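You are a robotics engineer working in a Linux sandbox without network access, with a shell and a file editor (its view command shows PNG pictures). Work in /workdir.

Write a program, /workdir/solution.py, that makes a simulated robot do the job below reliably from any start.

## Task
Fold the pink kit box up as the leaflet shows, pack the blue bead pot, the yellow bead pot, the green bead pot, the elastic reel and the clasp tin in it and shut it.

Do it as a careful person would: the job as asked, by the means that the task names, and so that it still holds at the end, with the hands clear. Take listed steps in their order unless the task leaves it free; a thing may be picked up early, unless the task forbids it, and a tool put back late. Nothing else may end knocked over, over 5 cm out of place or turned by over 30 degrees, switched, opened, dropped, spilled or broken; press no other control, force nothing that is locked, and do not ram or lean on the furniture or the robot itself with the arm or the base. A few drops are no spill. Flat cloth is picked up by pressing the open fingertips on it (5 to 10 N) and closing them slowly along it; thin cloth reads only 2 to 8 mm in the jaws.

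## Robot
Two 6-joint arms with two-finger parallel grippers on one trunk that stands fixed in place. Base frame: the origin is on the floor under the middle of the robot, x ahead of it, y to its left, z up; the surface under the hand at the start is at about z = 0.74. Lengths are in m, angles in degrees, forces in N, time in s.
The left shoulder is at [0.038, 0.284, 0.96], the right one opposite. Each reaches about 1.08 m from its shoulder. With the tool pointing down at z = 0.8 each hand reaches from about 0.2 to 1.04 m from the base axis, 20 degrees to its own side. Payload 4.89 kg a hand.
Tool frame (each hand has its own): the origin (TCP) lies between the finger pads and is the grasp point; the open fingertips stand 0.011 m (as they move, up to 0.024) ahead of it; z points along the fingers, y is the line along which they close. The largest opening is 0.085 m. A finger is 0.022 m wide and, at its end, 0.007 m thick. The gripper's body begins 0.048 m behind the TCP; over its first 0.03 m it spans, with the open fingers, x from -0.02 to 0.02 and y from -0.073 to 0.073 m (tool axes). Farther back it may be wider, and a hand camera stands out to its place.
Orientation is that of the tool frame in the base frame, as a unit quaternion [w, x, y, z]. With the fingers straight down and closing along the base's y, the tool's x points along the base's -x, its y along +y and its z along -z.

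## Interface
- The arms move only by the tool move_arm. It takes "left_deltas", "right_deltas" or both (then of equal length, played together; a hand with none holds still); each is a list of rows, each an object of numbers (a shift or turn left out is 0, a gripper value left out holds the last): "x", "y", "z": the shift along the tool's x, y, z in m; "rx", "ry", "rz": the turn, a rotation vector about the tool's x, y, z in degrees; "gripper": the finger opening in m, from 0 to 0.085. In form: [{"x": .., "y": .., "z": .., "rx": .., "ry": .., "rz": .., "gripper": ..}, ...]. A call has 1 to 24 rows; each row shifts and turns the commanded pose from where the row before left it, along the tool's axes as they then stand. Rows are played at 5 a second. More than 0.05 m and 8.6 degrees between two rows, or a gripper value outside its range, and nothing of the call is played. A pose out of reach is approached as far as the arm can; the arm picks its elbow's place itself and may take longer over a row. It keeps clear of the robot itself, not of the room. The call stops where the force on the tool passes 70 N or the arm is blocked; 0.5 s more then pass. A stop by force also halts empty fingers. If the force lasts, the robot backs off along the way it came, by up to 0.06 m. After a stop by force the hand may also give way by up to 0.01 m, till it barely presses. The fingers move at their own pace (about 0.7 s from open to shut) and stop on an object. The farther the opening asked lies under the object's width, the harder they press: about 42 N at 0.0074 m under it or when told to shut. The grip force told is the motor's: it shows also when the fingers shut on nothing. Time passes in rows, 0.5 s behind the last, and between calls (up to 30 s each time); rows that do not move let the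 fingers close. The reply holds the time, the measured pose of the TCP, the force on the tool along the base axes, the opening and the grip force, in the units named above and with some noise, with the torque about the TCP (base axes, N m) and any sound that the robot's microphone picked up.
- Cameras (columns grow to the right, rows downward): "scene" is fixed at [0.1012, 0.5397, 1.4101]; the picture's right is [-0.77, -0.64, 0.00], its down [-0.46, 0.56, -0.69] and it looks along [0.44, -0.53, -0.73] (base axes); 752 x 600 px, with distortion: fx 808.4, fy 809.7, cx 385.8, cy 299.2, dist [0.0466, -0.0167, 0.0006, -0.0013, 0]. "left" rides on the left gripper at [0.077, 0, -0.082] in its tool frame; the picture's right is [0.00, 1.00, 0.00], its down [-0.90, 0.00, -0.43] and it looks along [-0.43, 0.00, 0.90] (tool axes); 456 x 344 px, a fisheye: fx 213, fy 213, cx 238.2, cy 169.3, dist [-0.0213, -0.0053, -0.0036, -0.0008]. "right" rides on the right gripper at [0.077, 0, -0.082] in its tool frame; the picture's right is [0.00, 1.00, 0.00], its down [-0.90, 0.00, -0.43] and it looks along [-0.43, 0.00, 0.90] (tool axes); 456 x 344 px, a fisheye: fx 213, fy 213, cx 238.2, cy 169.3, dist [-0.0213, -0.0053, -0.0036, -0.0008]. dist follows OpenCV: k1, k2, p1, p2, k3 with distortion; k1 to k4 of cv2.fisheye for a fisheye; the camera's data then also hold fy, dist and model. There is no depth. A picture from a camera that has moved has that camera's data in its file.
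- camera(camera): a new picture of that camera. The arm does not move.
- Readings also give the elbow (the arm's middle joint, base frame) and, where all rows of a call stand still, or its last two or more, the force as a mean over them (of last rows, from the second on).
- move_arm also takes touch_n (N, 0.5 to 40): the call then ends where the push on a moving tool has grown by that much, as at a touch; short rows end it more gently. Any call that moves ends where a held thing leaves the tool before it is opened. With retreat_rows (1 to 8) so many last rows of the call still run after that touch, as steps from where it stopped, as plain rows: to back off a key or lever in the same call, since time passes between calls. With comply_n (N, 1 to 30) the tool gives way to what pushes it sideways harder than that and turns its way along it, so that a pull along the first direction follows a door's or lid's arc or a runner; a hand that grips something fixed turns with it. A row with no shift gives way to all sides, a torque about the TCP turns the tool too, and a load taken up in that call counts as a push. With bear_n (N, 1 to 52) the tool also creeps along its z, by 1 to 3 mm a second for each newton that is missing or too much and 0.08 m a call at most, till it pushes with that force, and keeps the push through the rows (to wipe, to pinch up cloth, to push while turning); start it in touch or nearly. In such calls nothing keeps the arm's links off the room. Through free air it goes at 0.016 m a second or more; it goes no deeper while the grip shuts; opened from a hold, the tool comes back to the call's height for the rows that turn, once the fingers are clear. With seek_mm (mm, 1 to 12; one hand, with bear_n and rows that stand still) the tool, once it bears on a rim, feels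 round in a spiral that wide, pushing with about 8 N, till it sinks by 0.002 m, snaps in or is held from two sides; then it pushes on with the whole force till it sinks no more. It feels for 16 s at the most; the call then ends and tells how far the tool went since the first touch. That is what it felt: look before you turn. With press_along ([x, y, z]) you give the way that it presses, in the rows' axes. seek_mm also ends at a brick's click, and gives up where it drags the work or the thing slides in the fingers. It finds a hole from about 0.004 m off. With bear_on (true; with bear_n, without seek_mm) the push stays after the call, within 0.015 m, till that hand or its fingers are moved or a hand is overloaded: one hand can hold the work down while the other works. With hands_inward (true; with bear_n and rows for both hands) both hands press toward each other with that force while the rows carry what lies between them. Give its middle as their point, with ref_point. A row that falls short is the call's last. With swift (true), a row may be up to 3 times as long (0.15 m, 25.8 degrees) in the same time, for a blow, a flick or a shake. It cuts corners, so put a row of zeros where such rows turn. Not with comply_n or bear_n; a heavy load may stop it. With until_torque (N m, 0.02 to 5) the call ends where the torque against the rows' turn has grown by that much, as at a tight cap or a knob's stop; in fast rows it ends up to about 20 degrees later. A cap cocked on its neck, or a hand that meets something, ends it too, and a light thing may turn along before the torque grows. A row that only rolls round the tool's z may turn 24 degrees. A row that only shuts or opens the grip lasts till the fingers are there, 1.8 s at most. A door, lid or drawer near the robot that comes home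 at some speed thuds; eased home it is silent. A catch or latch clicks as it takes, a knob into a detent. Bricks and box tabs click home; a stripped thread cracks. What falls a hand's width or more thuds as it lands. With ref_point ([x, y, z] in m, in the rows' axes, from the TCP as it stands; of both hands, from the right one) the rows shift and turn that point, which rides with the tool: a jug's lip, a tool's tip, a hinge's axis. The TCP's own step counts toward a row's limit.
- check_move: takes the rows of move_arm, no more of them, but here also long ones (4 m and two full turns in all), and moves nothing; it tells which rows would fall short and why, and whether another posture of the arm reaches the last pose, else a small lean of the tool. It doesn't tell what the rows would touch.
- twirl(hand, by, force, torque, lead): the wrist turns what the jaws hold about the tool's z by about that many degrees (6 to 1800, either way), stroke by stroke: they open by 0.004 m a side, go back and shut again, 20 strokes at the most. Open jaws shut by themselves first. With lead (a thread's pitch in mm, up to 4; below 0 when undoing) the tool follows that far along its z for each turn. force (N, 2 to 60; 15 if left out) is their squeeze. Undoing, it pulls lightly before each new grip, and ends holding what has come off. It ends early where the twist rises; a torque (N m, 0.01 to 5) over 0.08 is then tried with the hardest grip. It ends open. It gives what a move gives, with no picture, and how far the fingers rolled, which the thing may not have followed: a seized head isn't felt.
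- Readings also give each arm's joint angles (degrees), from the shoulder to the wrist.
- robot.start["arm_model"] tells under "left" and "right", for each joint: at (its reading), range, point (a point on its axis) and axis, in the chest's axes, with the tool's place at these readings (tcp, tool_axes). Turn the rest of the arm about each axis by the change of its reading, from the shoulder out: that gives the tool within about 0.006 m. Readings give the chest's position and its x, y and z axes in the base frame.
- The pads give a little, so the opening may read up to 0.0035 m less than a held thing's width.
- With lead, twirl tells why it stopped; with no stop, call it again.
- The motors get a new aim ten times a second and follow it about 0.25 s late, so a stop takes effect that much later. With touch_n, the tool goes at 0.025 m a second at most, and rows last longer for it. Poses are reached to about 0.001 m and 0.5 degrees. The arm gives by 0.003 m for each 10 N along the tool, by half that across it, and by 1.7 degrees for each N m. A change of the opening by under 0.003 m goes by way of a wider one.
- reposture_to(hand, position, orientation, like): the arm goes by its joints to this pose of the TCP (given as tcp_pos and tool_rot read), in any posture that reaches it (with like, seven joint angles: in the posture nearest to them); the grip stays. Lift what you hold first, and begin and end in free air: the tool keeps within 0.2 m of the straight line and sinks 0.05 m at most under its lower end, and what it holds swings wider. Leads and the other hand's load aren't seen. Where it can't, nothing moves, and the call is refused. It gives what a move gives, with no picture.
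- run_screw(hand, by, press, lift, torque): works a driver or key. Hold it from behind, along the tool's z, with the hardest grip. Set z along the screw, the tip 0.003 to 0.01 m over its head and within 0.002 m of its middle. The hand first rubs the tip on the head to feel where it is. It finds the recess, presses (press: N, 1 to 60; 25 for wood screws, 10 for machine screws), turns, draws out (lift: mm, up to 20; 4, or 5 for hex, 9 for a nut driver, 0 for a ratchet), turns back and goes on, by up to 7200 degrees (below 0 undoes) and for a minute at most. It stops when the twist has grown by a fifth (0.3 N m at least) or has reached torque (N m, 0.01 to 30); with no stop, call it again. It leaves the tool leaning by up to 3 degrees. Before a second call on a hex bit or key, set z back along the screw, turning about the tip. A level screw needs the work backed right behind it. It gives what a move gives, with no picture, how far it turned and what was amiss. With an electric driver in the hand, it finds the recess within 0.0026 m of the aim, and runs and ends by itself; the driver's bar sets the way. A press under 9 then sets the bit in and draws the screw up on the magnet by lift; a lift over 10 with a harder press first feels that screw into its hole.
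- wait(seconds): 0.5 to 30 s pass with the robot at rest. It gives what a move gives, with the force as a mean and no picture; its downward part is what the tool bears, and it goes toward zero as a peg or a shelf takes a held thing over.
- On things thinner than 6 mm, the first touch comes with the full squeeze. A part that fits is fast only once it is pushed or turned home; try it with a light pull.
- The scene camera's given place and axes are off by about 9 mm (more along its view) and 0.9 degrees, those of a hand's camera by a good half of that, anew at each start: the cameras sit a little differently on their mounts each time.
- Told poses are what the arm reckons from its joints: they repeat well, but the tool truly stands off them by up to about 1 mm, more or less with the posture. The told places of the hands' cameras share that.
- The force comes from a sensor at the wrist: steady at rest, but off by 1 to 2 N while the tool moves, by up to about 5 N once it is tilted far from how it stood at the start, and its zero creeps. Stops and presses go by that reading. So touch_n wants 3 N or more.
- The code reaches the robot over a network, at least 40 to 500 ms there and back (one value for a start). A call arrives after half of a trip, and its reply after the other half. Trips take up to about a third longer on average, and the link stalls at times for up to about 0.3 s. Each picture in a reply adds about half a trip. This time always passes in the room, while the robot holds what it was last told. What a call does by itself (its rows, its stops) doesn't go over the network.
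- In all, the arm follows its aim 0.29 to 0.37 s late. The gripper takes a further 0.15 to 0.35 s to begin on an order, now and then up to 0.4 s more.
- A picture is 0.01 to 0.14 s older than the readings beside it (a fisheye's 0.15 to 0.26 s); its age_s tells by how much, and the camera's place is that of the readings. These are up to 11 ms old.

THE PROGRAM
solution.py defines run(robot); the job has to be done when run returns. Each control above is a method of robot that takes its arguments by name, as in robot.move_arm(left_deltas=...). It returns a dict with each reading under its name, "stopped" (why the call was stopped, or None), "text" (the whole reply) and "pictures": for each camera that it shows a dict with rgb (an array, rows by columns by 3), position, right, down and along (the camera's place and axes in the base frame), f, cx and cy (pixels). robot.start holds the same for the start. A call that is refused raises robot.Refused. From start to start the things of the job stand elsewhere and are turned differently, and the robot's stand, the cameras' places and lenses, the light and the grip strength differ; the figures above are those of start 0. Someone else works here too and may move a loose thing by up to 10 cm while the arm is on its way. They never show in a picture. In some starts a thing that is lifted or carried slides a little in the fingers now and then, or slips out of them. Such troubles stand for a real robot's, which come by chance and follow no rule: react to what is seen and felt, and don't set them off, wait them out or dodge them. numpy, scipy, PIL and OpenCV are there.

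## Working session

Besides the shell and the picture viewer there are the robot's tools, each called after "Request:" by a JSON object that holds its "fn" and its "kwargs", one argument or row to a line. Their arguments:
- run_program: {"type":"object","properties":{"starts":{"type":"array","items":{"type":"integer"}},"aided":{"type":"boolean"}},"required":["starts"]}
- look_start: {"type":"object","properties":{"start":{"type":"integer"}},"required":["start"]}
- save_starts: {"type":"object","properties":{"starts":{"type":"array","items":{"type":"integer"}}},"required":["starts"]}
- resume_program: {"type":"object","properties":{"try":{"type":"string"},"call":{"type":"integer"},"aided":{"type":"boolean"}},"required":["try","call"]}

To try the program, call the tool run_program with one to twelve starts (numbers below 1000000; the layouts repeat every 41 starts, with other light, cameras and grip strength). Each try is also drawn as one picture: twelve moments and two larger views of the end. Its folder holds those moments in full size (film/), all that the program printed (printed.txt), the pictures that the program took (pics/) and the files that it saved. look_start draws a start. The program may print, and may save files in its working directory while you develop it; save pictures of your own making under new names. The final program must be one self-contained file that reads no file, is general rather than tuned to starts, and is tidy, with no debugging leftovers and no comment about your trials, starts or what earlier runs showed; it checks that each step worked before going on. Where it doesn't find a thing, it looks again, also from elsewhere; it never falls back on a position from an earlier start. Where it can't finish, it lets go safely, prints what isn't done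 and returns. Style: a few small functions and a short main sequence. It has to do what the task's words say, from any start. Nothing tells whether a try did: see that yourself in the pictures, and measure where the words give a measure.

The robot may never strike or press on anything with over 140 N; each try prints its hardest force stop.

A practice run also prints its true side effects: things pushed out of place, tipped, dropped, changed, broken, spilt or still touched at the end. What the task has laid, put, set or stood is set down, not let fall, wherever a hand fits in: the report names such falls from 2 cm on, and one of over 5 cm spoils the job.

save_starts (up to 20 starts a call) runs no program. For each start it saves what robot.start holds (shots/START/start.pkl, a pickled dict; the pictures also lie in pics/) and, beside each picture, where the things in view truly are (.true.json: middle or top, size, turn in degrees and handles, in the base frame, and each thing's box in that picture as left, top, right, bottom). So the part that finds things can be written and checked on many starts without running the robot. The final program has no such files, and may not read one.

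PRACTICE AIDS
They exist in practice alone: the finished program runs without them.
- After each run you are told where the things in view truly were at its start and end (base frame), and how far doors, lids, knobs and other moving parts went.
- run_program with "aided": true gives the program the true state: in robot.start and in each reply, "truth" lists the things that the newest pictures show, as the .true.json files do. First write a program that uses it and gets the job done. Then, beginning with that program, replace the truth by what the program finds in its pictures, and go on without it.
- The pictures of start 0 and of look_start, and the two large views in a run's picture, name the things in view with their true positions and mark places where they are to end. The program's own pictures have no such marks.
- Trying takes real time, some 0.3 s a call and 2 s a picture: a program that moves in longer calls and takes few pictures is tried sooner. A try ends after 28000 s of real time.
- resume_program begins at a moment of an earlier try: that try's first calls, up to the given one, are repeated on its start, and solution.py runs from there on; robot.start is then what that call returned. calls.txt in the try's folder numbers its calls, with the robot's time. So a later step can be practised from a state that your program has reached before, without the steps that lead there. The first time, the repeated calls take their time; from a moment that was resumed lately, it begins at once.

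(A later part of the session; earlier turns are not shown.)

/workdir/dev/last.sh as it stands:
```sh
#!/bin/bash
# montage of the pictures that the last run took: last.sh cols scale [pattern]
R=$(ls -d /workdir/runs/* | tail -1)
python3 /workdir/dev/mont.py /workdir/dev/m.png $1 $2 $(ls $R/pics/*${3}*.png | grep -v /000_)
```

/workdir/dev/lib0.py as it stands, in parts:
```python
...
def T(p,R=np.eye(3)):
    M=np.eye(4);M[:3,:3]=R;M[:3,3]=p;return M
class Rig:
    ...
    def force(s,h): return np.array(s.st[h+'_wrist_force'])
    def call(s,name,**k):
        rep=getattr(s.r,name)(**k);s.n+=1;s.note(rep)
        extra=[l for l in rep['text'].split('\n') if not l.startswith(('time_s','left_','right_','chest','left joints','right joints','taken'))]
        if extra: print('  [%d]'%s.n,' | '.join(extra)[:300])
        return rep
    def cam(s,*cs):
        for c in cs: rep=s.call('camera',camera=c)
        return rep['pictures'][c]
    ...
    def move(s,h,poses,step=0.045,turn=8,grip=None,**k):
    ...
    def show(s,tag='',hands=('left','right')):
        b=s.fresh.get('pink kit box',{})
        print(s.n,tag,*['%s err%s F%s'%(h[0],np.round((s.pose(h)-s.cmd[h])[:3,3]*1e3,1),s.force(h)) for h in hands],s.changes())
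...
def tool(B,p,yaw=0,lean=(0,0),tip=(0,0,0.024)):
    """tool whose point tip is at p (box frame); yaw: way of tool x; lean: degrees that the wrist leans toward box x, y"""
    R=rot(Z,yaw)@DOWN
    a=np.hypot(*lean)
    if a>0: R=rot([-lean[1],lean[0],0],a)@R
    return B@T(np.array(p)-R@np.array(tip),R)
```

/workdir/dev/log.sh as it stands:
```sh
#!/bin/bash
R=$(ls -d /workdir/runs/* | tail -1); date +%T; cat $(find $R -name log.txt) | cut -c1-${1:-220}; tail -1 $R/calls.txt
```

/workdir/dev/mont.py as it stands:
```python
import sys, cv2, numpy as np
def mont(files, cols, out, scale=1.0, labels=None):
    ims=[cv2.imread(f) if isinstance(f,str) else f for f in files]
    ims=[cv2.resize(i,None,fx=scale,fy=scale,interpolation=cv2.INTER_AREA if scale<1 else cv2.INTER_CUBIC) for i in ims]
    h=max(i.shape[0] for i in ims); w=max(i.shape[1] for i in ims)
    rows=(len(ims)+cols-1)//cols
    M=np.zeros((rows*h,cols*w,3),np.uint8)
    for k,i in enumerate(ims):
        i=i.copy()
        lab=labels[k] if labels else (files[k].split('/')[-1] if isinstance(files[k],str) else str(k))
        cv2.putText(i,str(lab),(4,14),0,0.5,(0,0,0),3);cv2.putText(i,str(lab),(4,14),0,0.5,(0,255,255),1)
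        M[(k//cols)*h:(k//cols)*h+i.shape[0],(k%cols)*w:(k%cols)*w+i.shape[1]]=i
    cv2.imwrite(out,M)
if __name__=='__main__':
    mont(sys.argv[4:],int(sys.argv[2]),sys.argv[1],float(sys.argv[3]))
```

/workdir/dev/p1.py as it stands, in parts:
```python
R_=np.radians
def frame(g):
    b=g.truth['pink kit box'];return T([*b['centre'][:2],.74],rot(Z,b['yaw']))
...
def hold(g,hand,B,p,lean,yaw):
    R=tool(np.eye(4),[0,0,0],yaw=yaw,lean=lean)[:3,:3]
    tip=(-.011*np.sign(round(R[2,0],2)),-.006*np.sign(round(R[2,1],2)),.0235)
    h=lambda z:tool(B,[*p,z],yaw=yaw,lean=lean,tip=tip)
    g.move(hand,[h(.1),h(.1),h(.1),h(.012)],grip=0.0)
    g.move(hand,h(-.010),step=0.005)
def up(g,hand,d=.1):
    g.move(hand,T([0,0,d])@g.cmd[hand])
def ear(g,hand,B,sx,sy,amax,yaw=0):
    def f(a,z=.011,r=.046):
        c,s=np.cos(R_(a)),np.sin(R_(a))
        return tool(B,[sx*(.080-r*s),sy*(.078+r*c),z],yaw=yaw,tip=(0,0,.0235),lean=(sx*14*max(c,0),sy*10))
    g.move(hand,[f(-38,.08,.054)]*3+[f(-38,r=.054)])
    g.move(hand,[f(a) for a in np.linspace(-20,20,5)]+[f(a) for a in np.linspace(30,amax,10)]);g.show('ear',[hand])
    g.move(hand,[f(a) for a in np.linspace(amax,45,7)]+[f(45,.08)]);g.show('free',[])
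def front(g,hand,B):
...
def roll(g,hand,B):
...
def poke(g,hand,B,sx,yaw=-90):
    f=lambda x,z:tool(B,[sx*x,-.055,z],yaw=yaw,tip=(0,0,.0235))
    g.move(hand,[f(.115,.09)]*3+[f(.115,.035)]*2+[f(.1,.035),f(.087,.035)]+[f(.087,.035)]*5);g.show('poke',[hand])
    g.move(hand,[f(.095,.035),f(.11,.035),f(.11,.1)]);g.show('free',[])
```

```bash
cd /workdir
cat >> dev/p1.py <<'E'
def side(g,sg,amax=152):
    B=frame(g)
    h=lambda z:tool(B,[-0.035*sg,0.05,z],yaw=0,lean=(-5*sg,35),tip=(0,-.006,.0235))
    f=lambda x,z:tool(B,[sg*x,0.01,z],yaw=0,tip=(-.011*sg,0,.0235))
    g.move('left',[T([0,0,.1])@g.cmd['left'],tool(B,[0,-.15,.15])],grip=0.0)
    g.move('right',[T([0,0,.03])@g.cmd['right'],h(.08),h(.012)],grip=0.0)
    g.move('right',h(-.012),step=0.004)
    r=.0505
    for k in range(4):
        g.move('left',[f(.138,.08),f(.138,.02),f(.138,.003)])
        g.cam('left')
        g.move('left',[f(.131,-.0005),f(.118,-.0005)],step=.003);g.show('in',['left'])
        g.move('left',[f(.0765+r*np.cos(a)-.009,r*np.sin(a)) for a in R_(np.arange(3,49,3))]+[f(.095,.037),f(.088,.037)]);g.show('up',['left'])
        if np.linalg.norm(g.force('left'))>2.5: break
    else: raise Exception('no lift')
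    g.move('left',[f(.0745+.037*np.cos(a),.037*np.sin(a)) for a in R_(np.linspace(80,amax,8))],step=.01);g.show('max',['left'])
    g.call('wait',seconds=15);g.show('dwell',['left'])
    g.move('left',[f(.0745+.037*np.cos(a),.037*np.sin(a)) for a in R_(range(135,59,-15))]+[f(.115,.035)],step=.01);g.show('free',[])
E
cat > dev/e.py <<'E'
def run(robot):
    g=Rig(robot)
    side(g,1);side(g,-1)
    B=frame(g)
    up(g,'left');up(g,'right');g.move('right',[tool(B,[0,.15,.1],yaw=90)])
    hold(g,'left',B,(0,-.02),(0,-30),90)
    g.cam('left');B=frame(g)
    ear(g,'right',B,1,1,140,90);ear(g,'right',B,-1,1,140,90)
    up(g,'left');g.move('left',[tool(B,[0,-.2,.1],yaw=0),tool(B,[0,-.2,.1],yaw=-90)])
    g.move('right',tool(B,[0,.1,.1],yaw=0))
    hold(g,'right',B,(0,.04),(0,30),-90)
    g.cam('right');B=frame(g)
    ear(g,'left',B,1,-1,148,-90);ear(g,'left',B,-1,-1,148,-90)
    poke(g,'left',B,-1);poke(g,'left',B,1)
    g.cam('right');g.show('held')
    hand='left';B=frame(g)
    front(g,'left',B)
    b=lambda y,z:tool(B,[0,y,z],yaw=-90,tip=(-.011,0,.0235),lean=(0,-10))
    g.move(hand,[b(-.18,.12)]*3+[b(-.18,.05)]);g.cam('right');g.show('ready')
    g.move(hand,[b(-.083-.09*np.cos(t),.09*np.sin(t)) for t in R_(np.linspace(35,90,8))]);g.cam('right');g.show('wall',[hand])
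    for t in R_([20,40,55,70,80,90,100,110,120,130]):
        g.move(hand,[b(-.079+.042*np.sin(t),.053+.042*np.cos(t))],step=.005);g.show('over %.0f'%np.degrees(t),[hand])
        if g.force(hand)[2]>25: break
    g.cam('right','left')
E
cat dev/lib0.py dev/p1.py dev/e.py > solution.py
```

```text
(no output)
```

Request:
{"fn": "run_program", "kwargs": {
  "starts": [32],
  "aided": true
}}

```text
start 32: the program ran to its end; ended at 187 s after 71 calls; force stops 0; side effects: kit box is still touched; kit box inner is still touched; picture: runs/027_start32/film.png
truly, at the start (base frame, m): pink kit box middle [0.425, 0.013, 0.741], turned -179.0 degrees; bead pot middle [0.56, 0.255, 0.748], turned 164.0 degrees; pink kit box inside top [0.425, 0.011, 0.743], turned -179.0 degrees; bead pot middle [0.601, 0.151, 0.748], turned -125.0 degrees; bead pot middle [0.597, 0.046, 0.748], turned 159.0 degrees; elastic reel middle [0.632, -0.039, 0.748], turned -80.0 degrees; clasp tin middle [0.632, -0.172, 0.748], turned 91.0 degrees; leaflet middle [0.784, 0.071, 0.873], turned -89.0 degrees; pink kit box left lid wing middle [0.519, -0.197, 0.741], turned to 0.0 degrees (shut 90.0, open 0.0); pink kit box left back ear middle [0.528, -0.092, 0.741], turned to 0.0 degrees (shut 90.0, open 0.0); pink kit box left front ear middle [0.525, 0.122, 0.741], turned to -0.0 degrees (shut 90.0, open 0.0); pink kit box lid middle [0.427, -0.195, 0.741], turned to -0.0 degrees (shut 90.0, open 0.0); pink kit box left side middle [0.527, 0.014, 0.741], turned to -0.0 degrees (shut 90.0, open 0.0); pink kit box back wall middle [0.426, -0.094, 0.741], turned to -0.0 degrees (shut 90.0, open 0.0); orange t-shirt middle [0.487, 0.474, 0.77], its own corners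 (two of the hem, then the upper outer ends) [[0.505, 0.467, 0.745], [0.471, 0.525, 0.745], [0.449, 0.561, 0.749], [0.553, 0.401, 0.745]], the middle of its top edge [0.487, 0.589, 0.745], 24% lying open; pink kit box lid flap middle [0.429, -0.292, 0.741], turned to -0.0 degrees (shut 90.0, open 0.0)
truly, at the end (base frame, m): pink kit box middle [0.428, 0.014, 0.741], turned -180.0 degrees; bead pot middle [0.56, 0.255, 0.748], turned 164.0 degrees; pink kit box inside top [0.428, 0.012, 0.743], turned -180.0 degrees; bead pot middle [0.601, 0.151, 0.748], turned -125.0 degrees; bead pot middle [0.597, 0.046, 0.748], turned 159.0 degrees; elastic reel middle [0.632, -0.039, 0.748], turned -80.0 degrees; clasp tin middle [0.632, -0.172, 0.748], turned 91.0 degrees; pink kit box wall top middle [0.428, 0.092, 0.791], turned to 98.0 degrees (shut 90.0, open 0.0); pink kit box inner wall middle [0.428, 0.079, 0.768], turned to 59.7 degrees (shut 90.0, open 0.0); pink kit box front wall middle [0.428, 0.095, 0.767], turned to 89.6 degrees (shut 90.0, open 0.0); pink kit box right back ear middle [0.38, -0.068, 0.766], turned to 83.9 degrees (shut 90.0, open 0.0); pink kit box left back ear middle [0.477, -0.068, 0.766], turned to 82.4 degrees (shut 90.0, open 0.0); pink kit box back wall middle [0.429, -0.093, 0.742], turned to 0.4 degrees (shut 90.0, open 0.0); pink kit box right side middle [0.352, 0.013, 0.767], turned to 90.0 degrees (shut 90.0, open 0.0); pink kit box left side middle [0.505, 0.014, 0.767], turned to 90.0 degrees (shut 90.0, open 0.0); pink kit box lid middle [0.429, -0.195, 0.742], turned to -0.4 degrees (shut 90.0, open 0.0)
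truly, parts that move: pink kit box left lid wing turns from 90 (shut) to 0 (open) degrees: 0 at the start, 0 to 0 on the way, 0 at the end; pink kit box left back ear turns from 90 (shut) to 0 (open) degrees: 0 at the start, -27.9 to 159.3 on the way, 82.4 at the end; pink kit box left front ear turns from 90 (shut) to 0 (open) degrees: -0 at the start, -27.9 to 168.1 on the way, 89.6 at the end; pink kit box lid turns from 90 (shut) to 0 (open) degrees: -0 at the start, -0.4 to -0 on the way, -0.4 at the end; pink kit box left side turns from 90 (shut) to 0 (open) degrees: -0 at the start, -0 to 146.8 on the way, 90 at the end; pink kit box back wall turns from 90 (shut) to 0 (open) degrees: -0 at the start, -0 to 0.4 on the way, 0.4 at the end; pink kit box lid flap turns from 90 (shut) to 0 (open) degrees: -0 at the start, -0 to -0 on the way, -0 at the end; pink kit box inner wall turns from 90 (shut) to 0 (open) degrees: -0 at the start, -0 to 59.7 on the way, 59.7 at the end
```

```bash
cd /workdir; bash dev/log.sh 170; bash dev/last.sh 3 1
```

```text
12:47:51
6 in l err[-5.9  0.4  0.5] F[-18.7   0.9  10. ] box=(0.427, 0.013, 0.741, -180.0, 0) bw=0.2 fw=-0.0 l=-0.2 lbe=0.3 llw=0.0 ls=0.2 rbe=0.1 rfe=-0.0 rs=-0.0
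7 up l err[-1.7  0.1 -0.7] F[-5.6 -0.6  2.4] box=(0.429, 0.013, 0.741, -180.0, 0) rs=71.7
8 max l err[-4.  -0.7  4.7] F[-13.2   0.3  16.6] rbe=-17.5 rfe=-17.5 rs=143.8
9 dwell l err[-1.8 -0.5  1.5] F[-6.2 -0.2  8.7] rbe=-43.3 rfe=-43.4 rs=150.4 wt=-0.0
10 free rbe=-22.2 rfe=-22.2 rs=89.6
16 in l err[ 5.5 -0.   1.2] F[15.5  0.4  0.1] box=(0.427, 0.013, 0.741, -180.0, 0) lfe=-0.0 ls=1.2 rlw=0.0
17 up l err[ 1.5 -0.5  0.9] F[5.1 0.  2.4] ls=73.4
18 max l err[ 3.8 -0.3  6.2] F[10.4  1.4 12.8] lbe=-14.4 lfe=-14.4 ls=142.6
19 dwell l err[ 2.6 -0.5  4.1] F[ 6.7  1.7 10.8] box=(0.426, 0.013, 0.741, -180.0, 0) lbe=-27.9 lfe=-27.9 ls=146.8
20 free lbe=-13.3 lfe=-13.3 ls=87.5
28 ear r err[-0.6 -0.7  0.1] F[ 1.2 -0.8  0.3] box=(0.427, 0.013, 0.741, -180.0, 0) iw=-0.0 rbe=161.9 rs=83.8
29 free rbe=84.0 rs=82.4
31 ear r err[ 0.2 -0.2  0.3] F[-0.3 -1.   0.2] lbe=159.3 ls=81.9
32 free lbe=82.4
40 ear l err[-0.6  0.6 -0.3] F[ 1.2  1.8 -0.1] rfe=168.0 rs=83.0
41 free rfe=87.3
43 ear l err[-0.1 -0.2 -0.8] F[-1.   1.3  0. ] lfe=168.1 ls=81.2
44 free lfe=87.2
45 poke l err[ 1.5 -0.   0.1] F[ 3.9 -0.3 -0.7] box=(0.427, 0.014, 0.741, -180.0, 0) ls=92.0
46 free ls=88.1
47 poke l err[-1.5  0.6 -0.6] F[-8.1  0.2  1.2] box=(0.428, 0.014, 0.741, -180.0, 0) rs=92.0
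48 free rs=90.3
49 held l err[ 0.2  0.3 -0.5] F[ 0.1  0.2 -0.9] r err[ 1.1 -1.  12.5] F[ 0.1 -2.3 31.4] 
52 in l err[0.5 3.9 0.4] F[-1.6 10.7  2.9] r err[ 1.2 -0.9 12.5] F[ 0.  -1.9 31.6] 
53 40 l err[0.5 1.2 0.1] F[0.  4.  0.8] box=(0.428, 0.013, 0.741, -180.0, 0) fw=23.4 iw=14.0 wt=18.8
54 90 l err[ 0.   0.3 -0.1] F[-1.3  1.8  0.6] fw=76.7 iw=8.1 lfe=88.4 rs=89.7 wt=21.3
55 free iw=1.1 lfe=87.2 wt=10.1
57 ready l err[ 0.  -0.  -0.4] F[ 0.3  0.2 -0.4] r err[ 1.3 -1.1 12.5] F[-0.5 -2.1 32.5] fw=35.5
59 wall l err[ 0.4  0.6 -0.1] F[ 0.3  1.9 -1. ] box=(0.428, 0.014, 0.741, -180.0, 0) fw=81.4 iw=3.6 lfe=88.8 wt=15.0
60 over 20 l err[0.4 0.5 0. ] F[ 1.   2.1 -1.1] fw=90.5 iw=5.1 lfe=90.0 wt=17.4
61 over 40 l err[ 0.4  0.8 -0.2] F[0.5 3.1 0.8] iw=12.3 wt=30.2
62 over 55 l err[0.1 1.1 0.8] F[1.3 2.8 2.1] rfe=90.1 wt=43.6
63 over 70 l err[0.2 0.6 0.5] F[0.7 0.9 2.8] wt=58.4
64 over 80 l err[0.1 0.3 1.6] F[-1.3  1.3  3.1] wt=66.9
65 over 90 l err[ 0.1 -0.1  1.8] F[-1.5 -0.3  4.7] iw=9.9 wt=86.5
66 over 100 l err[0.4 0.1 3.3] F[-1.4  0.4  9.3] iw=14.6 wt=98.2
67 over 110 l err[ 0.9 -0.8  3.7] F[-1.  -1.7  8.3] iw=34.7
68 over 120 l err[ 1.  -1.4  1.9] F[ 0.4 -3.8  4.8] iw=55.1
69 over 130 l err[ 0.9 -3.7  6.5] F[ -0.8 -13.3  15.7] fw=90.0 iw=58.9 rfe=89.6
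71 186.8 s camera
```

```bash
cd /workdir
cp dev/e.py dev/e27.py
cat > dev/e.py <<'E'
def run(robot):
    g=Rig(robot);g.cmd['right']=T([0,0,-.0125])@g.cmd['right']
    g.cmd['left']=T([-.0009,.0037,-.0065])@g.cmd['left']
    g.cam('right');B=frame(g);hand='left';g.show()
    b=lambda y,z,l=5:tool(B,[0,y,z],yaw=-90,tip=(.011,0,.0235),lean=(0,l))
    for y,z in ((-.064,.026),(-.064,.02),(-.067,.02),(-.07,.02),(-.072,.02),(-.074,.02),(-.076,.02),(-.078,.02)):
        g.move(hand,b(y,z),step=.003);g.show('%s'%y,[hand])
    g.cam('right')
    g.move(hand,[b(-.06,.02),b(-.05,.03)],step=.005);g.show('off',[hand])
    g.move(hand,[b(-.04,.06),b(-.04,.12)],step=.01);g.cam('right');g.show('off',[hand]);g.cam('left')
E
cat dev/lib0.py dev/p1.py dev/e.py > solution.py
```

```text
(no output)
```

Request:
{"fn": "resume_program", "kwargs": {
  "try": "027_start32",
  "call": 71,
  "aided": true
}}

```text
start 32: the program ran to its end; ended at 202 s after 14 calls; force stops 0; side effects: kit box is still touched; picture: runs/028_start32/film.png
truly, at the start (base frame, m): pink kit box middle [0.425, 0.013, 0.741], turned -179.0 degrees; bead pot middle [0.56, 0.255, 0.748], turned 164.0 degrees; pink kit box inside top [0.425, 0.011, 0.743], turned -179.0 degrees; bead pot middle [0.601, 0.151, 0.748], turned -125.0 degrees; bead pot middle [0.597, 0.046, 0.748], turned 159.0 degrees; elastic reel middle [0.632, -0.039, 0.748], turned -80.0 degrees; clasp tin middle [0.632, -0.172, 0.748], turned 91.0 degrees; leaflet middle [0.784, 0.071, 0.873], turned -89.0 degrees; pink kit box left lid wing middle [0.519, -0.197, 0.741], turned to 0.0 degrees (shut 90.0, open 0.0); pink kit box left back ear middle [0.528, -0.092, 0.741], turned to 0.0 degrees (shut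 90.0, open 0.0); pink kit box left front ear middle [0.525, 0.122, 0.741], turned to -0.0 degrees (shut 90.0, open 0.0); pink kit box lid middle [0.427, -0.195, 0.741], turned to -0.0 degrees (shut 90.0, open 0.0); pink kit box left side middle [0.527, 0.014, 0.741], turned to -0.0 degrees (shut 90.0, open 0.0); pink kit box back wall middle [0.426, -0.094, 0.741], turned to -0.0 degrees (shut 90.0, open 0.0); orange t-shirt middle [0.487, 0.474, 0.77], its own corners (two of the hem, then the upper outer ends) [[0.505, 0.467, 0.745], [0.471, 0.525, 0.745], [0.449, 0.561, 0.749], [0.553, 0.401, 0.745]], the middle of its top edge [0.487, 0.589, 0.745], 24% lying open; pink kit box lid flap middle [0.429, -0.292, 0.741], turned to -0.0 degrees (shut 90.0, open 0.0)
truly, at the end (base frame, m): pink kit box middle [0.428, 0.014, 0.741], turned -179.0 degrees; bead pot middle [0.56, 0.255, 0.748], turned 164.0 degrees; pink kit box inside top [0.428, 0.012, 0.743], turned -179.0 degrees; bead pot middle [0.601, 0.151, 0.748], turned -125.0 degrees; bead pot middle [0.597, 0.046, 0.748], turned 159.0 degrees; elastic reel middle [0.632, -0.039, 0.748], turned -80.0 degrees; clasp tin middle [0.632, -0.172, 0.748], turned 91.0 degrees; pink kit box right back ear middle [0.381, -0.067, 0.766], turned to 83.9 degrees (shut 90.0, open 0.0); pink kit box left back ear middle [0.479, -0.067, 0.767], turned to 82.3 degrees (shut 90.0, open 0.0); pink kit box back wall middle [0.429, -0.093, 0.741], turned to 0.3 degrees (shut 90.0, open 0.0); pink kit box right side middle [0.352, 0.013, 0.767], turned to 90.0 degrees (shut 90.0, open 0.0); pink kit box left side middle [0.506, 0.015, 0.767], turned to 88.1 degrees (shut 90.0, open 0.0); pink kit box inner wall middle [0.428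, 0.104, 0.801], turned to 37.4 degrees (shut 90.0, open 0.0); pink kit box wall top middle [0.427, 0.125, 0.784], turned to 56.3 degrees (shut 90.0, open 0.0); pink kit box right front ear middle [0.38, 0.093, 0.767], turned to 87.3 degrees (shut 90.0, open 0.0); pink kit box left front ear middle [0.476, 0.094, 0.767], turned to 87.2 degrees (shut 90.0, open 0.0)
truly, parts that move: pink kit box left lid wing turns from 90 (shut) to 0 (open) degrees: 0 at the start, 0 to 0 on the way, 0 at the end; pink kit box left back ear turns from 90 (shut) to 0 (open) degrees: 0 at the start, -27.9 to 159.3 on the way, 82.3 at the end; pink kit box left front ear turns from 90 (shut) to 0 (open) degrees: -0 at the start, -27.9 to 168.1 on the way, 87.2 at the end; pink kit box lid turns from 90 (shut) to 0 (open) degrees: -0 at the start, -0.4 to -0 on the way, -0.4 at the end; pink kit box left side turns from 90 (shut) to 0 (open) degrees: -0 at the start, -0 to 146.8 on the way, 88.1 at the end; pink kit box back wall turns from 90 (shut) to 0 (open) degrees: -0 at the start, -0 to 0.5 on the way, 0.3 at the end; pink kit box lid flap turns from 90 (shut) to 0 (open) degrees: -0 at the start, -0 to -0 on the way, -0 at the end; pink kit box inner wall turns from 90 (shut) to 0 (open) degrees: -0 at the start, -0 to 67.5 on the way, 37.4 at the end
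```

```bash
cd /workdir; bash dev/log.sh 200; bash dev/last.sh 3 1
```

```text
12:55:21
1  l err[ 0.9 -3.7  6.5] F[ -0.8 -12.8  15.2] r err[ 0.   0.  12.5] F[ 0.7 -1.  31.4] box=(0.428, 0.014, 0.741, -180.0, 0) bw=0.4 fw=89.5 iw=59.8 lbe=82.4 lfe=89.6 rbe=83.9 rfe=89.6 rs=90.0 wt=98.0
2 -0.064 l err[ 0.2 -1.4  0.6] F[ 1.4 -3.3  0.1] fw=88.7 wt=96.7
3 -0.064 l err[ 0.2 -1.   2.6] F[-1.9  0.2  9.7] iw=62.3
4 -0.067 l err[ 0.  -3.9  1.2] F[  0.2 -11.5   2.5] iw=62.8
5 -0.07 l err[ 0.  -5.   1.9] F[ -1.4 -16.5   1.5] box=(0.428, 0.015, 0.741, -180.0, 0) iw=63.7 wt=95.9
6 -0.072 l err[ 0.2 -6.2  1.9] F[ -0.6 -19.6   1.3] box=(0.428, 0.016, 0.741, -180.0, 0)
7 -0.074 l err[ 0.2 -7.   1.9] F[ -1.3 -23.4   1.3] box=(0.429, 0.017, 0.741, -180.0, 0) iw=64.8 wt=95.2
8 -0.076 l err[ 0.2 -7.6  2. ] F[  0.9 -26.7  -0.1] box=(0.429, 0.018, 0.741, -180.0, 0) iw=65.9 wt=94.4
9 -0.078 l err[ 0.2 -8.6  2. ] F[  1.4 -27.9   0.4] box=(0.429, 0.019, 0.741, -180.0, 0) iw=67.3 wt=93.4
11 off l err[-0.5  3.4 -3.9] F[ 0.5 14.7 -7. ] box=(0.428, 0.016, 0.741, -180.0, 0) fw=87.2 iw=53.7 ls=89.8 wt=85.9
13 off l err[ 0.4 -1.5 -0.5] F[-0.5  0.2 -0.8] box=(0.428, 0.014, 0.741, -179.0, 0) iw=37.4 lfe=87.2 ls=88.1 rfe=87.3 wt=56.3
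85 201.5 s camera
```

View /workdir/dev/m.png

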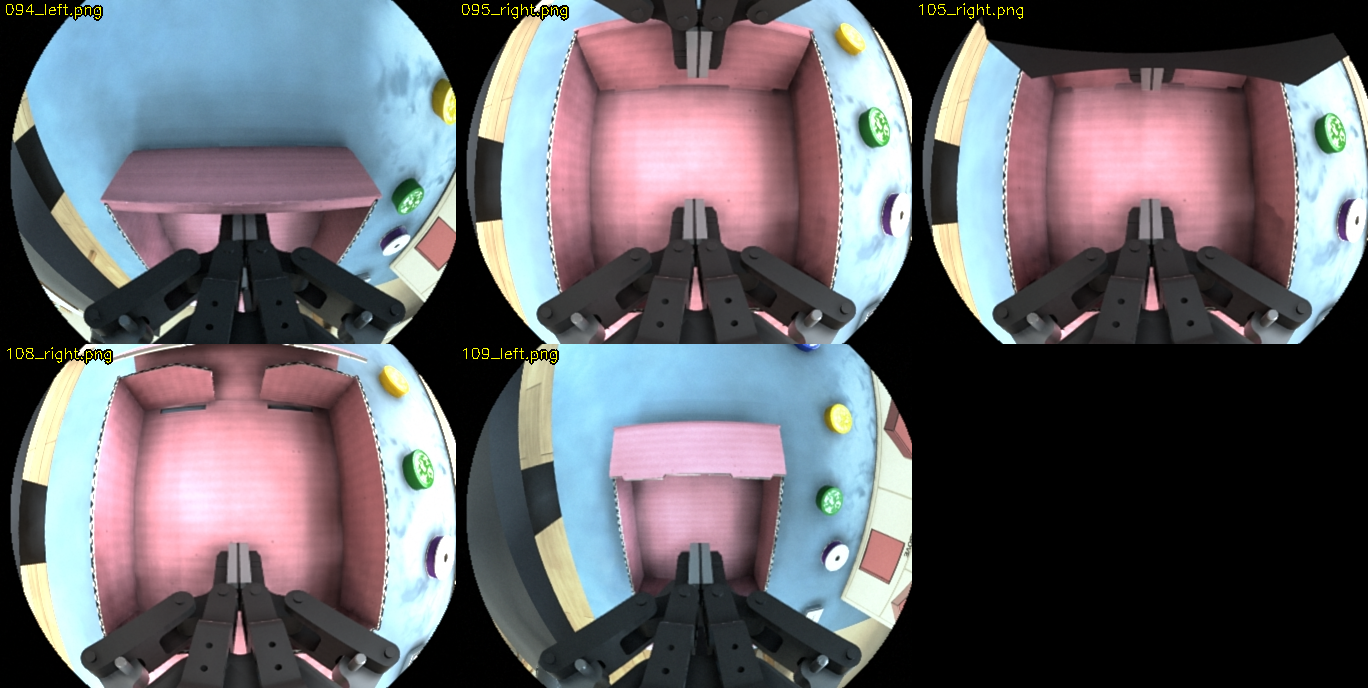

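```bash
cd /workdir; cat > dev/e.py <<'E'
def run(robot):
    g=Rig(robot);g.cmd['right']=T([0,0,-.0125])@g.cmd['right']
    g.cmd['left']=T([-.0009,.0037,-.0065])@g.cmd['left']
    g.cam('right');B=frame(g);hand='left';g.show()
    g.move('right',tool(B,[0,.04,-.010],yaw=-90,lean=(0,38),tip=(-.011,0,.0235)),turn=2);g.show()
    b=lambda y,z,l=0:tool(B,[0,y,z],yaw=-90,tip=(.011,0,.0235),lean=(0,l))
    for y,z in ((-.064,.026),(-.061,.02),(-.059,.013),(-.064,.014),(-.066,.017),(-.068,.019),(-.070,.020),(-.072,.02),(-.074,.02),(-.076,.02),(-.078,.018),(-.079,.014),(-.079,.01)):
        g.move(hand,b(y,z),step=.003);g.show('%s %s'%(y,z),[hand])
    g.cam('right')
    g.move(hand,[b(-.065,.012),b(-.06,.02)],step=.005);g.show('off',[hand])
    g.cam('right')
E
cat dev/lib0.py dev/p1.py dev/e.py > solution.py
```

```text
(no output)
```

Request:
{"fn": "resume_program", "kwargs": {
  "try": "027_start32",
  "call": 71,
  "aided": true
}}

```text
start 32: the program ran to its end; ended at 206 s after 18 calls; force stops 0; side effects: kit box is still touched; kit box inner is still touched; picture: runs/029_start32/film.png
truly, at the start (base frame, m): pink kit box middle [0.425, 0.013, 0.741], turned -179.0 degrees; bead pot middle [0.56, 0.255, 0.748], turned 164.0 degrees; pink kit box inside top [0.425, 0.011, 0.743], turned -179.0 degrees; bead pot middle [0.601, 0.151, 0.748], turned -125.0 degrees; bead pot middle [0.597, 0.046, 0.748], turned 159.0 degrees; elastic reel middle [0.632, -0.039, 0.748], turned -80.0 degrees; clasp tin middle [0.632, -0.172, 0.748], turned 91.0 degrees; leaflet middle [0.784, 0.071, 0.873], turned -89.0 degrees; pink kit box left lid wing middle [0.519, -0.197, 0.741], turned to 0.0 degrees (shut 90.0, open 0.0); pink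 kit box left back ear middle [0.528, -0.092, 0.741], turned to 0.0 degrees (shut 90.0, open 0.0); pink kit box left front ear middle [0.525, 0.122, 0.741], turned to -0.0 degrees (shut 90.0, open 0.0); pink kit box lid middle [0.427, -0.195, 0.741], turned to -0.0 degrees (shut 90.0, open 0.0); pink kit box left side middle [0.527, 0.014, 0.741], turned to -0.0 degrees (shut 90.0, open 0.0); pink kit box back wall middle [0.426, -0.094, 0.741], turned to -0.0 degrees (shut 90.0, open 0.0); orange t-shirt middle [0.487, 0.474, 0.77], its own corners (two of the hem, then the upper outer ends) [[0.505, 0.467, 0.745], [0.471, 0.525, 0.745], [0.449, 0.561, 0.749], [0.553, 0.401, 0.745]], the middle of its top edge [0.487, 0.589, 0.745], 24% lying open; pink kit box lid flap middle [0.429, -0.292, 0.741], turned to -0.0 degrees (shut 90.0, open 0.0)
truly, at the end (base frame, m): pink kit box middle [0.428, 0.019, 0.741], turned -180.0 degrees; bead pot middle [0.56, 0.255, 0.748], turned 164.0 degrees; pink kit box inside top [0.428, 0.017, 0.743], turned -180.0 degrees; bead pot middle [0.601, 0.151, 0.748], turned -125.0 degrees; bead pot middle [0.597, 0.046, 0.748], turned 159.0 degrees; elastic reel middle [0.632, -0.039, 0.748], turned -80.0 degrees; clasp tin middle [0.632, -0.172, 0.748], turned 91.0 degrees; pink kit box inner wall middle [0.428, 0.083, 0.772], turned to 66.8 degrees (shut 90.0, open 0.0); pink kit box wall top middle [0.428, 0.099, 0.792], turned to 83.2 degrees (shut 90.0, open 0.0); pink kit box front wall middle [0.428, 0.102, 0.767], turned to 87.7 degrees (shut 90.0, open 0.0); pink kit box right back ear middle [0.38, -0.062, 0.766], turned to 83.5 degrees (shut 90.0, open 0.0); pink kit box left back ear middle [0.477, -0.063, 0.766], turned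 to 82.3 degrees (shut 90.0, open 0.0); pink kit box back wall middle [0.428, -0.088, 0.742], turned to 0.5 degrees (shut 90.0, open 0.0); pink kit box left side middle [0.505, 0.019, 0.767], turned to 89.9 degrees (shut 90.0, open 0.0); pink kit box right side middle [0.352, 0.019, 0.767], turned to 90.0 degrees (shut 90.0, open 0.0); pink kit box lid middle [0.429, -0.189, 0.742], turned to -0.5 degrees (shut 90.0, open 0.0)
truly, parts that move: pink kit box left lid wing turns from 90 (shut) to 0 (open) degrees: 0 at the start, 0 to 0 on the way, 0 at the end; pink kit box left back ear turns from 90 (shut) to 0 (open) degrees: 0 at the start, 0 to 82.4 on the way, 82.3 at the end; pink kit box left front ear turns from 90 (shut) to 0 (open) degrees: -0 at the start, -0 to -0 on the way, -0 at the end; pink kit box lid turns from 90 (shut) to 0 (open) degrees: -0 at the start, -0.5 to -0 on the way, -0.5 at the end; pink kit box left side turns from 90 (shut) to 0 (open) degrees: -0 at the start, -0 to 90 on the way, 89.9 at the end; pink kit box back wall turns from 90 (shut) to 0 (open) degrees: -0 at the start, -0 to 0.5 on the way, 0.5 at the end; pink kit box lid flap turns from 90 (shut) to 0 (open) degrees: -0 at the start, -0 to -0 on the way, -0 at the end; pink kit box wall top turns from 90 (shut) to 0 (open) degrees: 98 at the start, 83 to 98 on the way, 83.2 at the end
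```

```bash
cd /workdir; bash dev/log.sh 200; bash dev/last.sh 3 1 right
```

```text
12:57:27
1  l err[ 0.9 -3.7  6.5] F[ -0.8 -12.8  15.2] r err[ 0.   0.  12.5] F[ 0.7 -1.  31.4] box=(0.428, 0.014, 0.741, -180.0, 0) bw=0.4 fw=89.5 iw=59.8 l=-0.4 lbe=82.4 ls=90.0 rbe=83.9 rs=90.0 wt=98.0
2  l err[ 1.  -3.1  5.5] F[  0.2 -10.6  12.6] r err[ 0.2 -1.4 12.5] F[ 4.4 -5.4 32.6] fw=88.8 iw=61.4
3 -0.064 0.026 l err[ 0.9 -0.8  0.8] F[ 0.4 -2.3  2.2] iw=59.7 wt=96.7
4 -0.061 0.02 l err[ 0.3 -0.6  0.4] F[ 0.2 -2.2  2.9] 
5 -0.059 0.013 l err[ 0.1 -0.5  0.1] F[ 0.5 -0.8  1.2] iw=61.7
6 -0.064 0.014 l err[ 0.1 -3.   0.7] F[-0.9 -8.6  0.4] box=(0.428, 0.015, 0.741, -180.0, 0) iw=63.1
7 -0.066 0.017 l err[ 0.2 -3.2 -0.2] F[  0.8 -11.9  -1.8] box=(0.428, 0.016, 0.741, -180.0, 0) wt=96.1
8 -0.068 0.019 l err[ 0.  -3.8 -0.2] F[ -0.2 -13.   -2.8] iw=63.8
9 -0.07 0.02 l err[-0.2 -4.5 -0.6] F[ -0.3 -16.8  -2.3] box=(0.428, 0.017, 0.741, -180.0, 0) iw=64.3 wt=95.5
10 -0.072 0.02 l err[-0.2 -5.5 -0.3] F[ -0.5 -18.5  -2.2] box=(0.428, 0.018, 0.741, -180.0, 0) iw=65.2 wt=94.9
11 -0.074 0.02 l err[-0.2 -6.4 -0.3] F[ -1.5 -21.7  -2.9] iw=66.4 wt=94.0
12 -0.076 0.02 l err[ 0.3 -5.6  0.8] F[ -0.5 -17.6  -1.9] box=(0.428, 0.019, 0.741, -180.0, 0) iw=79.0 wt=85.4
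13 -0.078 0.018 l err[ 0.2 -6.8  2.8] F[  0.1 -21.8   3.7] iw=80.9 wt=84.2
14 -0.079 0.014 l err[ 0.2 -7.4  6.8] F[ -3.3 -23.8  13.7] iw=82.3 wt=83.3
15 -0.079 0.01 l err[ 0.4 -7.5 10.3] F[ -4.7 -23.1  22.8] iw=82.8
17 off l err[ 0.3 -0.4  0.1] F[-0.7 -0.4  0.3] fw=87.7 iw=66.8
89 205.9 s camera
```

```bash
cd /workdir
cat >> dev/p1.py <<'E'
def roll(g,hand,B,yaw=0):
    gap=.045;s=1 if yaw==0 else -1
    b=lambda y,z,lean=10:tool(B,[0,y,z],yaw=yaw,lean=(0,-lean),tip=(0,s*(-gap/2-.0065),.0212))
    c=lambda y,z:tool(B,[0,y,z],yaw=yaw,tip=(0,0,.0212))
    g.move(hand,[b(-.185,.05)],grip=gap)
    g.move(hand,[b(-.083-.09*np.cos(t),.09*np.sin(t)) for t in R_(np.linspace(35,90,8))]);g.show('wall',[hand])
    g.move(hand,[b(-.079+.044*np.sin(t),.053+.04*np.cos(t),10*np.cos(t)) for t in R_(np.linspace(0,90,10))]);g.show('over',[hand])
    g.move(hand,c(-.066,.04),step=.004);g.show('down',[hand])
    g.move(hand,c(-.078,.018),step=.004);g.show('down',[hand])
    g.cam(hand)
    g.move(hand,c(-.078,.018),grip=0);g.show('gap %s %s'%(g.st[hand+'_finger_gap'],g.st[hand+'_grasp_force']),[hand])
    g.cam(hand)
    g.move(hand,c(-.078,.012),step=.002);g.show('gap %s %s'%(g.st[hand+'_finger_gap'],g.st[hand+'_grasp_force']),[hand])
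    g.move(hand,g.cmd[hand],grip=.045);g.show('open',[hand]);up(g,hand,.08);g.show('free',[]);g.cam(hand)
E
cat > dev/e.py <<'E'
def run(robot):
    g=Rig(robot);g.cmd['right']=T([0,0,-.0125])@g.cmd['right']
    g.cam('right');B=frame(g);hand='left';g.show()
    g.move('right',tool(B,[0,.04,-.010],yaw=-90,lean=(0,42),tip=(-.011,0,.0235)),turn=3);g.show()
    roll(g,hand,B);g.cam('right');g.show()
E
cat dev/lib0.py dev/p1.py dev/e.py > solution.py
```

```text
(no output)
```

Request:
{"fn": "resume_program", "kwargs": {
  "try": "027_start32",
  "call": 57,
  "aided": true
}}

```text
start 32: the program ran to its end; ended at 194 s after 15 calls; force stops 0; side effects: kit box is still touched; kit box left back ear is still touched; picture: runs/030_start32/film.png
truly, at the start (base frame, m): pink kit box middle [0.425, 0.013, 0.741], turned -179.0 degrees; bead pot middle [0.56, 0.255, 0.748], turned 164.0 degrees; pink kit box inside top [0.425, 0.011, 0.743], turned -179.0 degrees; bead pot middle [0.601, 0.151, 0.748], turned -125.0 degrees; bead pot middle [0.597, 0.046, 0.748], turned 159.0 degrees; elastic reel middle [0.632, -0.039, 0.748], turned -80.0 degrees; clasp tin middle [0.632, -0.172, 0.748], turned 91.0 degrees; leaflet middle [0.784, 0.071, 0.873], turned -89.0 degrees; pink kit box left lid wing middle [0.519, -0.197, 0.741], turned to 0.0 degrees (shut 90.0, open 0.0); pink kit box left back ear middle [0.528, -0.092, 0.741], turned to 0.0 degrees (shut 90.0, open 0.0); pink kit box left front ear middle [0.525, 0.122, 0.741], turned to -0.0 degrees (shut 90.0, open 0.0); pink kit box lid middle [0.427, -0.195, 0.741], turned to -0.0 degrees (shut 90.0, open 0.0); pink kit box left side middle [0.527, 0.014, 0.741], turned to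 -0.0 degrees (shut 90.0, open 0.0); pink kit box back wall middle [0.426, -0.094, 0.741], turned to -0.0 degrees (shut 90.0, open 0.0); orange t-shirt middle [0.487, 0.474, 0.77], its own corners (two of the hem, then the upper outer ends) [[0.505, 0.467, 0.745], [0.471, 0.525, 0.745], [0.449, 0.561, 0.749], [0.553, 0.401, 0.745]], the middle of its top edge [0.487, 0.589, 0.745], 24% lying open; pink kit box lid flap middle [0.429, -0.292, 0.741], turned to -0.0 degrees (shut 90.0, open 0.0)
truly, at the end (base frame, m): pink kit box middle [0.428, 0.014, 0.741], turned -180.0 degrees; bead pot middle [0.56, 0.255, 0.748], turned 164.0 degrees; pink kit box inside top [0.428, 0.012, 0.743], turned -180.0 degrees; bead pot middle [0.601, 0.151, 0.748], turned -125.0 degrees; bead pot middle [0.597, 0.046, 0.748], turned 159.0 degrees; elastic reel middle [0.632, -0.039, 0.748], turned -80.0 degrees; clasp tin middle [0.632, -0.172, 0.748], turned 91.0 degrees; pink kit box inner wall middle [0.428, 0.104, 0.799], turned to 45.7 degrees (shut 90.0, open 0.0); pink kit box right back ear middle [0.379, -0.072, 0.766], turned to 74.1 degrees (shut 90.0, open 0.0); pink kit box back wall middle [0.429, -0.093, 0.742], turned to 0.5 degrees (shut 90.0, open 0.0); pink kit box left back ear middle [0.479, -0.072, 0.767], turned to 73.3 degrees (shut 90.0, open 0.0); pink kit box wall top middle [0.428, 0.126, 0.784], turned to 53.5 degrees (shut 90.0, open 0.0); pink kit box right side middle [0.352, 0.014, 0.767], turned to 90.0 degrees (shut 90.0, open 0.0); pink kit box left side middle [0.506, 0.014, 0.767], turned to 88.1 degrees (shut 90.0, open 0.0); pink kit box front wall middle [0.428, 0.111, 0.761], turned to 51.1 degrees (shut 90.0, open 0.0); pink kit box left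 front ear middle [0.476, 0.094, 0.767], turned to 87.2 degrees (shut 90.0, open 0.0)
truly, parts that move: pink kit box left lid wing turns from 90 (shut) to 0 (open) degrees: 0 at the start, 0 to 0 on the way, 0 at the end; pink kit box left back ear turns from 90 (shut) to 0 (open) degrees: 0 at the start, -27.9 to 159.3 on the way, 73.3 at the end; pink kit box left front ear turns from 90 (shut) to 0 (open) degrees: -0 at the start, -27.9 to 168.1 on the way, 87.2 at the end; pink kit box lid turns from 90 (shut) to 0 (open) degrees: -0 at the start, -0.4 to -0 on the way, -0.4 at the end; pink kit box left side turns from 90 (shut) to 0 (open) degrees: -0 at the start, -0 to 146.8 on the way, 88.1 at the end; pink kit box back wall turns from 90 (shut) to 0 (open) degrees: -0 at the start, -0 to 0.5 on the way, 0.5 at the end; pink kit box lid flap turns from 90 (shut) to 0 (open) degrees: -0 at the start, -0 to -0 on the way, -0 at the end; pink kit box inner wall turns from 90 (shut) to 0 (open) degrees: -0 at the start, -0 to 77.6 on the way, 45.7 at the end
```

```bash
cd /workdir; bash dev/log.sh 200; bash dev/last.sh 3 1
```

```text
13:03:55
1  l err[0. 0. 0.] F[ 0.   0.6 -0.4] r err[ 0.   0.  12.5] F[-0.3 -1.7 31.9] box=(0.428, 0.013, 0.741, -180.0, 0) bw=0.4 fw=35.5 iw=1.1 lbe=82.4 ls=87.9 rbe=83.9 rfe=87.3 rs=89.7 wt=10.1
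2  l err[0.1 0.  0. ] F[ 0.5 -0.7 -0.2] r err[ 0.4 -1.  12.5] F[ 2.8 -1.8 34.2] box=(0.428, 0.014, 0.741, -180.0, 0) lbe=74.0 lfe=87.2 rbe=75.0
4 wall l err[0.8 0.5 0.6] F[ 0.6  1.8 -0.7] fw=82.8 iw=4.6 lbe=73.5 lfe=88.9 wt=16.2
5 over l err[1. 0. 2.] F[0.9 1.1 2.2] fw=90.5 iw=12.5 lfe=90.0 rbe=74.5 rfe=90.0 wt=74.7
6 down l err[ 0.8 -0.3  1.9] F[-0.4  1.3  3.6] iw=12.0 wt=93.8
7 down l err[ 1.3 -1.5  2.2] F[-0.1 -1.9  3.8] iw=46.1 wt=98.1
9 gap 0.0192 28.2 l err[ 0.6 -2.5  2.3] F[-3.4 -3.8  4.2] fw=88.7 iw=76.5 lfe=89.5 rfe=89.5 wt=87.2
11 gap 0.0188 29.1 l err[ 0.7 -2.5  8.3] F[-4.5 -2.1 19. ] iw=77.6 wt=86.4
12 open l err[ 0.6 -1.6  9. ] F[-1.  -2.3  0.6] fw=86.7 iw=68.0 wt=76.5
13 free fw=51.1 iw=45.7 lfe=87.2 wt=53.5
15  l err[0.5 0.3 0.8] F[-0.6  0.5 -0.6] r err[ 0.3 -0.6 12.5] F[ 2.4 -1.8 34.2] 
72 193.9 s camera
```

View /workdir/dev/m.png

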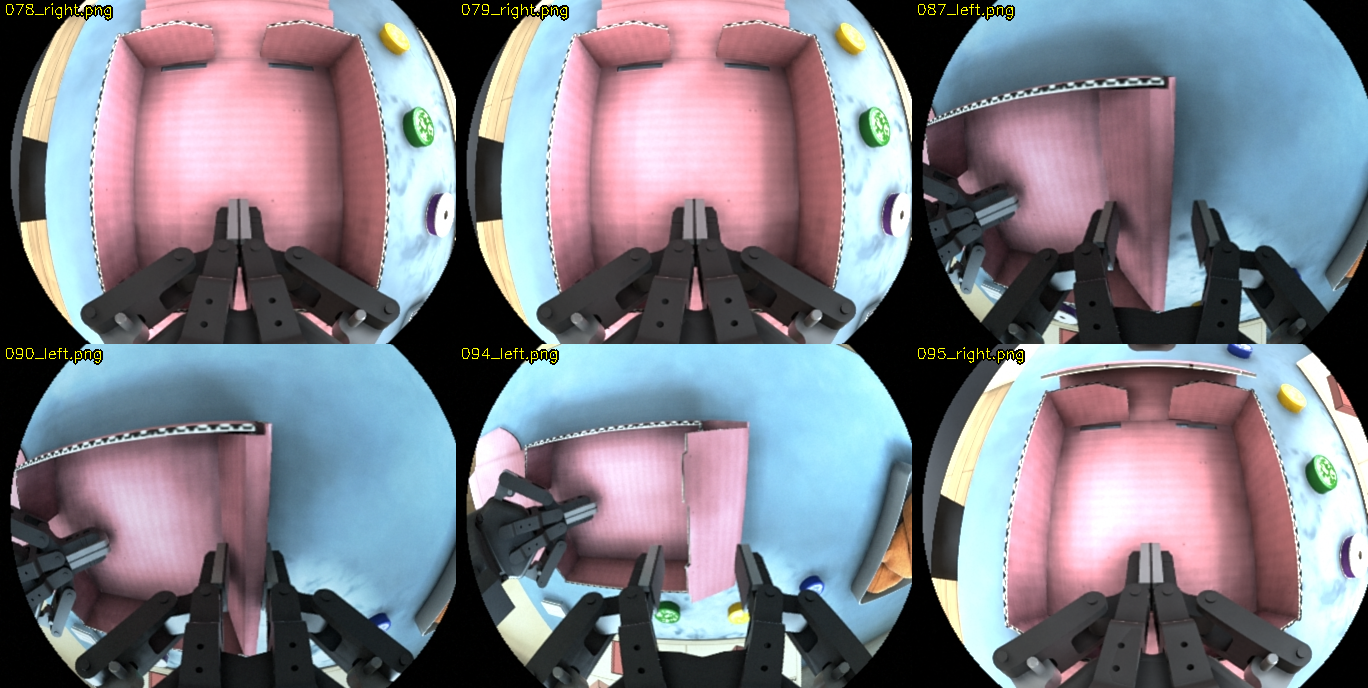

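```bash
cd /workdir; python3 - <<'E'
s=open('dev/p1.py').read()
a=s.rindex("    g.cam(hand)\n    g.move(hand,c(-.078,.018),grip=0)")
s=s[:a]+'''    i=lambda y,z,lean=3:tool(B,[0,y,z],yaw=yaw,lean=(0,lean),tip=(0,s*(-gap/2),.0212))
    g.move(hand,i(-.054,.005),step=.004);g.show('low',[hand])
    for y,z in ((-.062,.005),(-.068,.007),(-.074,.009),(-.079,.011),(-.083,.012)):
        g.move(hand,i(y,z),step=.003);g.show('%s %s'%(y,g.st[hand+'_finger_gap']),[hand])
    g.cam(hand)
    g.move(hand,i(-.083,.004),step=.003);g.show('seat',[hand])
    g.move(hand,c(-.078,.018),step=.006);g.show('back',[hand])
    g.move(hand,c(-.078,.018),grip=0);g.show('gap %s %s'%(g.st[hand+'_finger_gap'],g.st[hand+'_grasp_force']),[hand])
    g.move(hand,g.cmd[hand],grip=.045);g.show('open',[hand]);up(g,hand,.08);g.show('free',[]);g.cam(hand)
'''
open('dev/p1.py','w').write(s)
E
sed -i 's/lean=(0,42)/lean=(0,39)/' dev/e.py
cat dev/lib0.py dev/p1.py dev/e.py > solution.py
```

```text
(no output)
```

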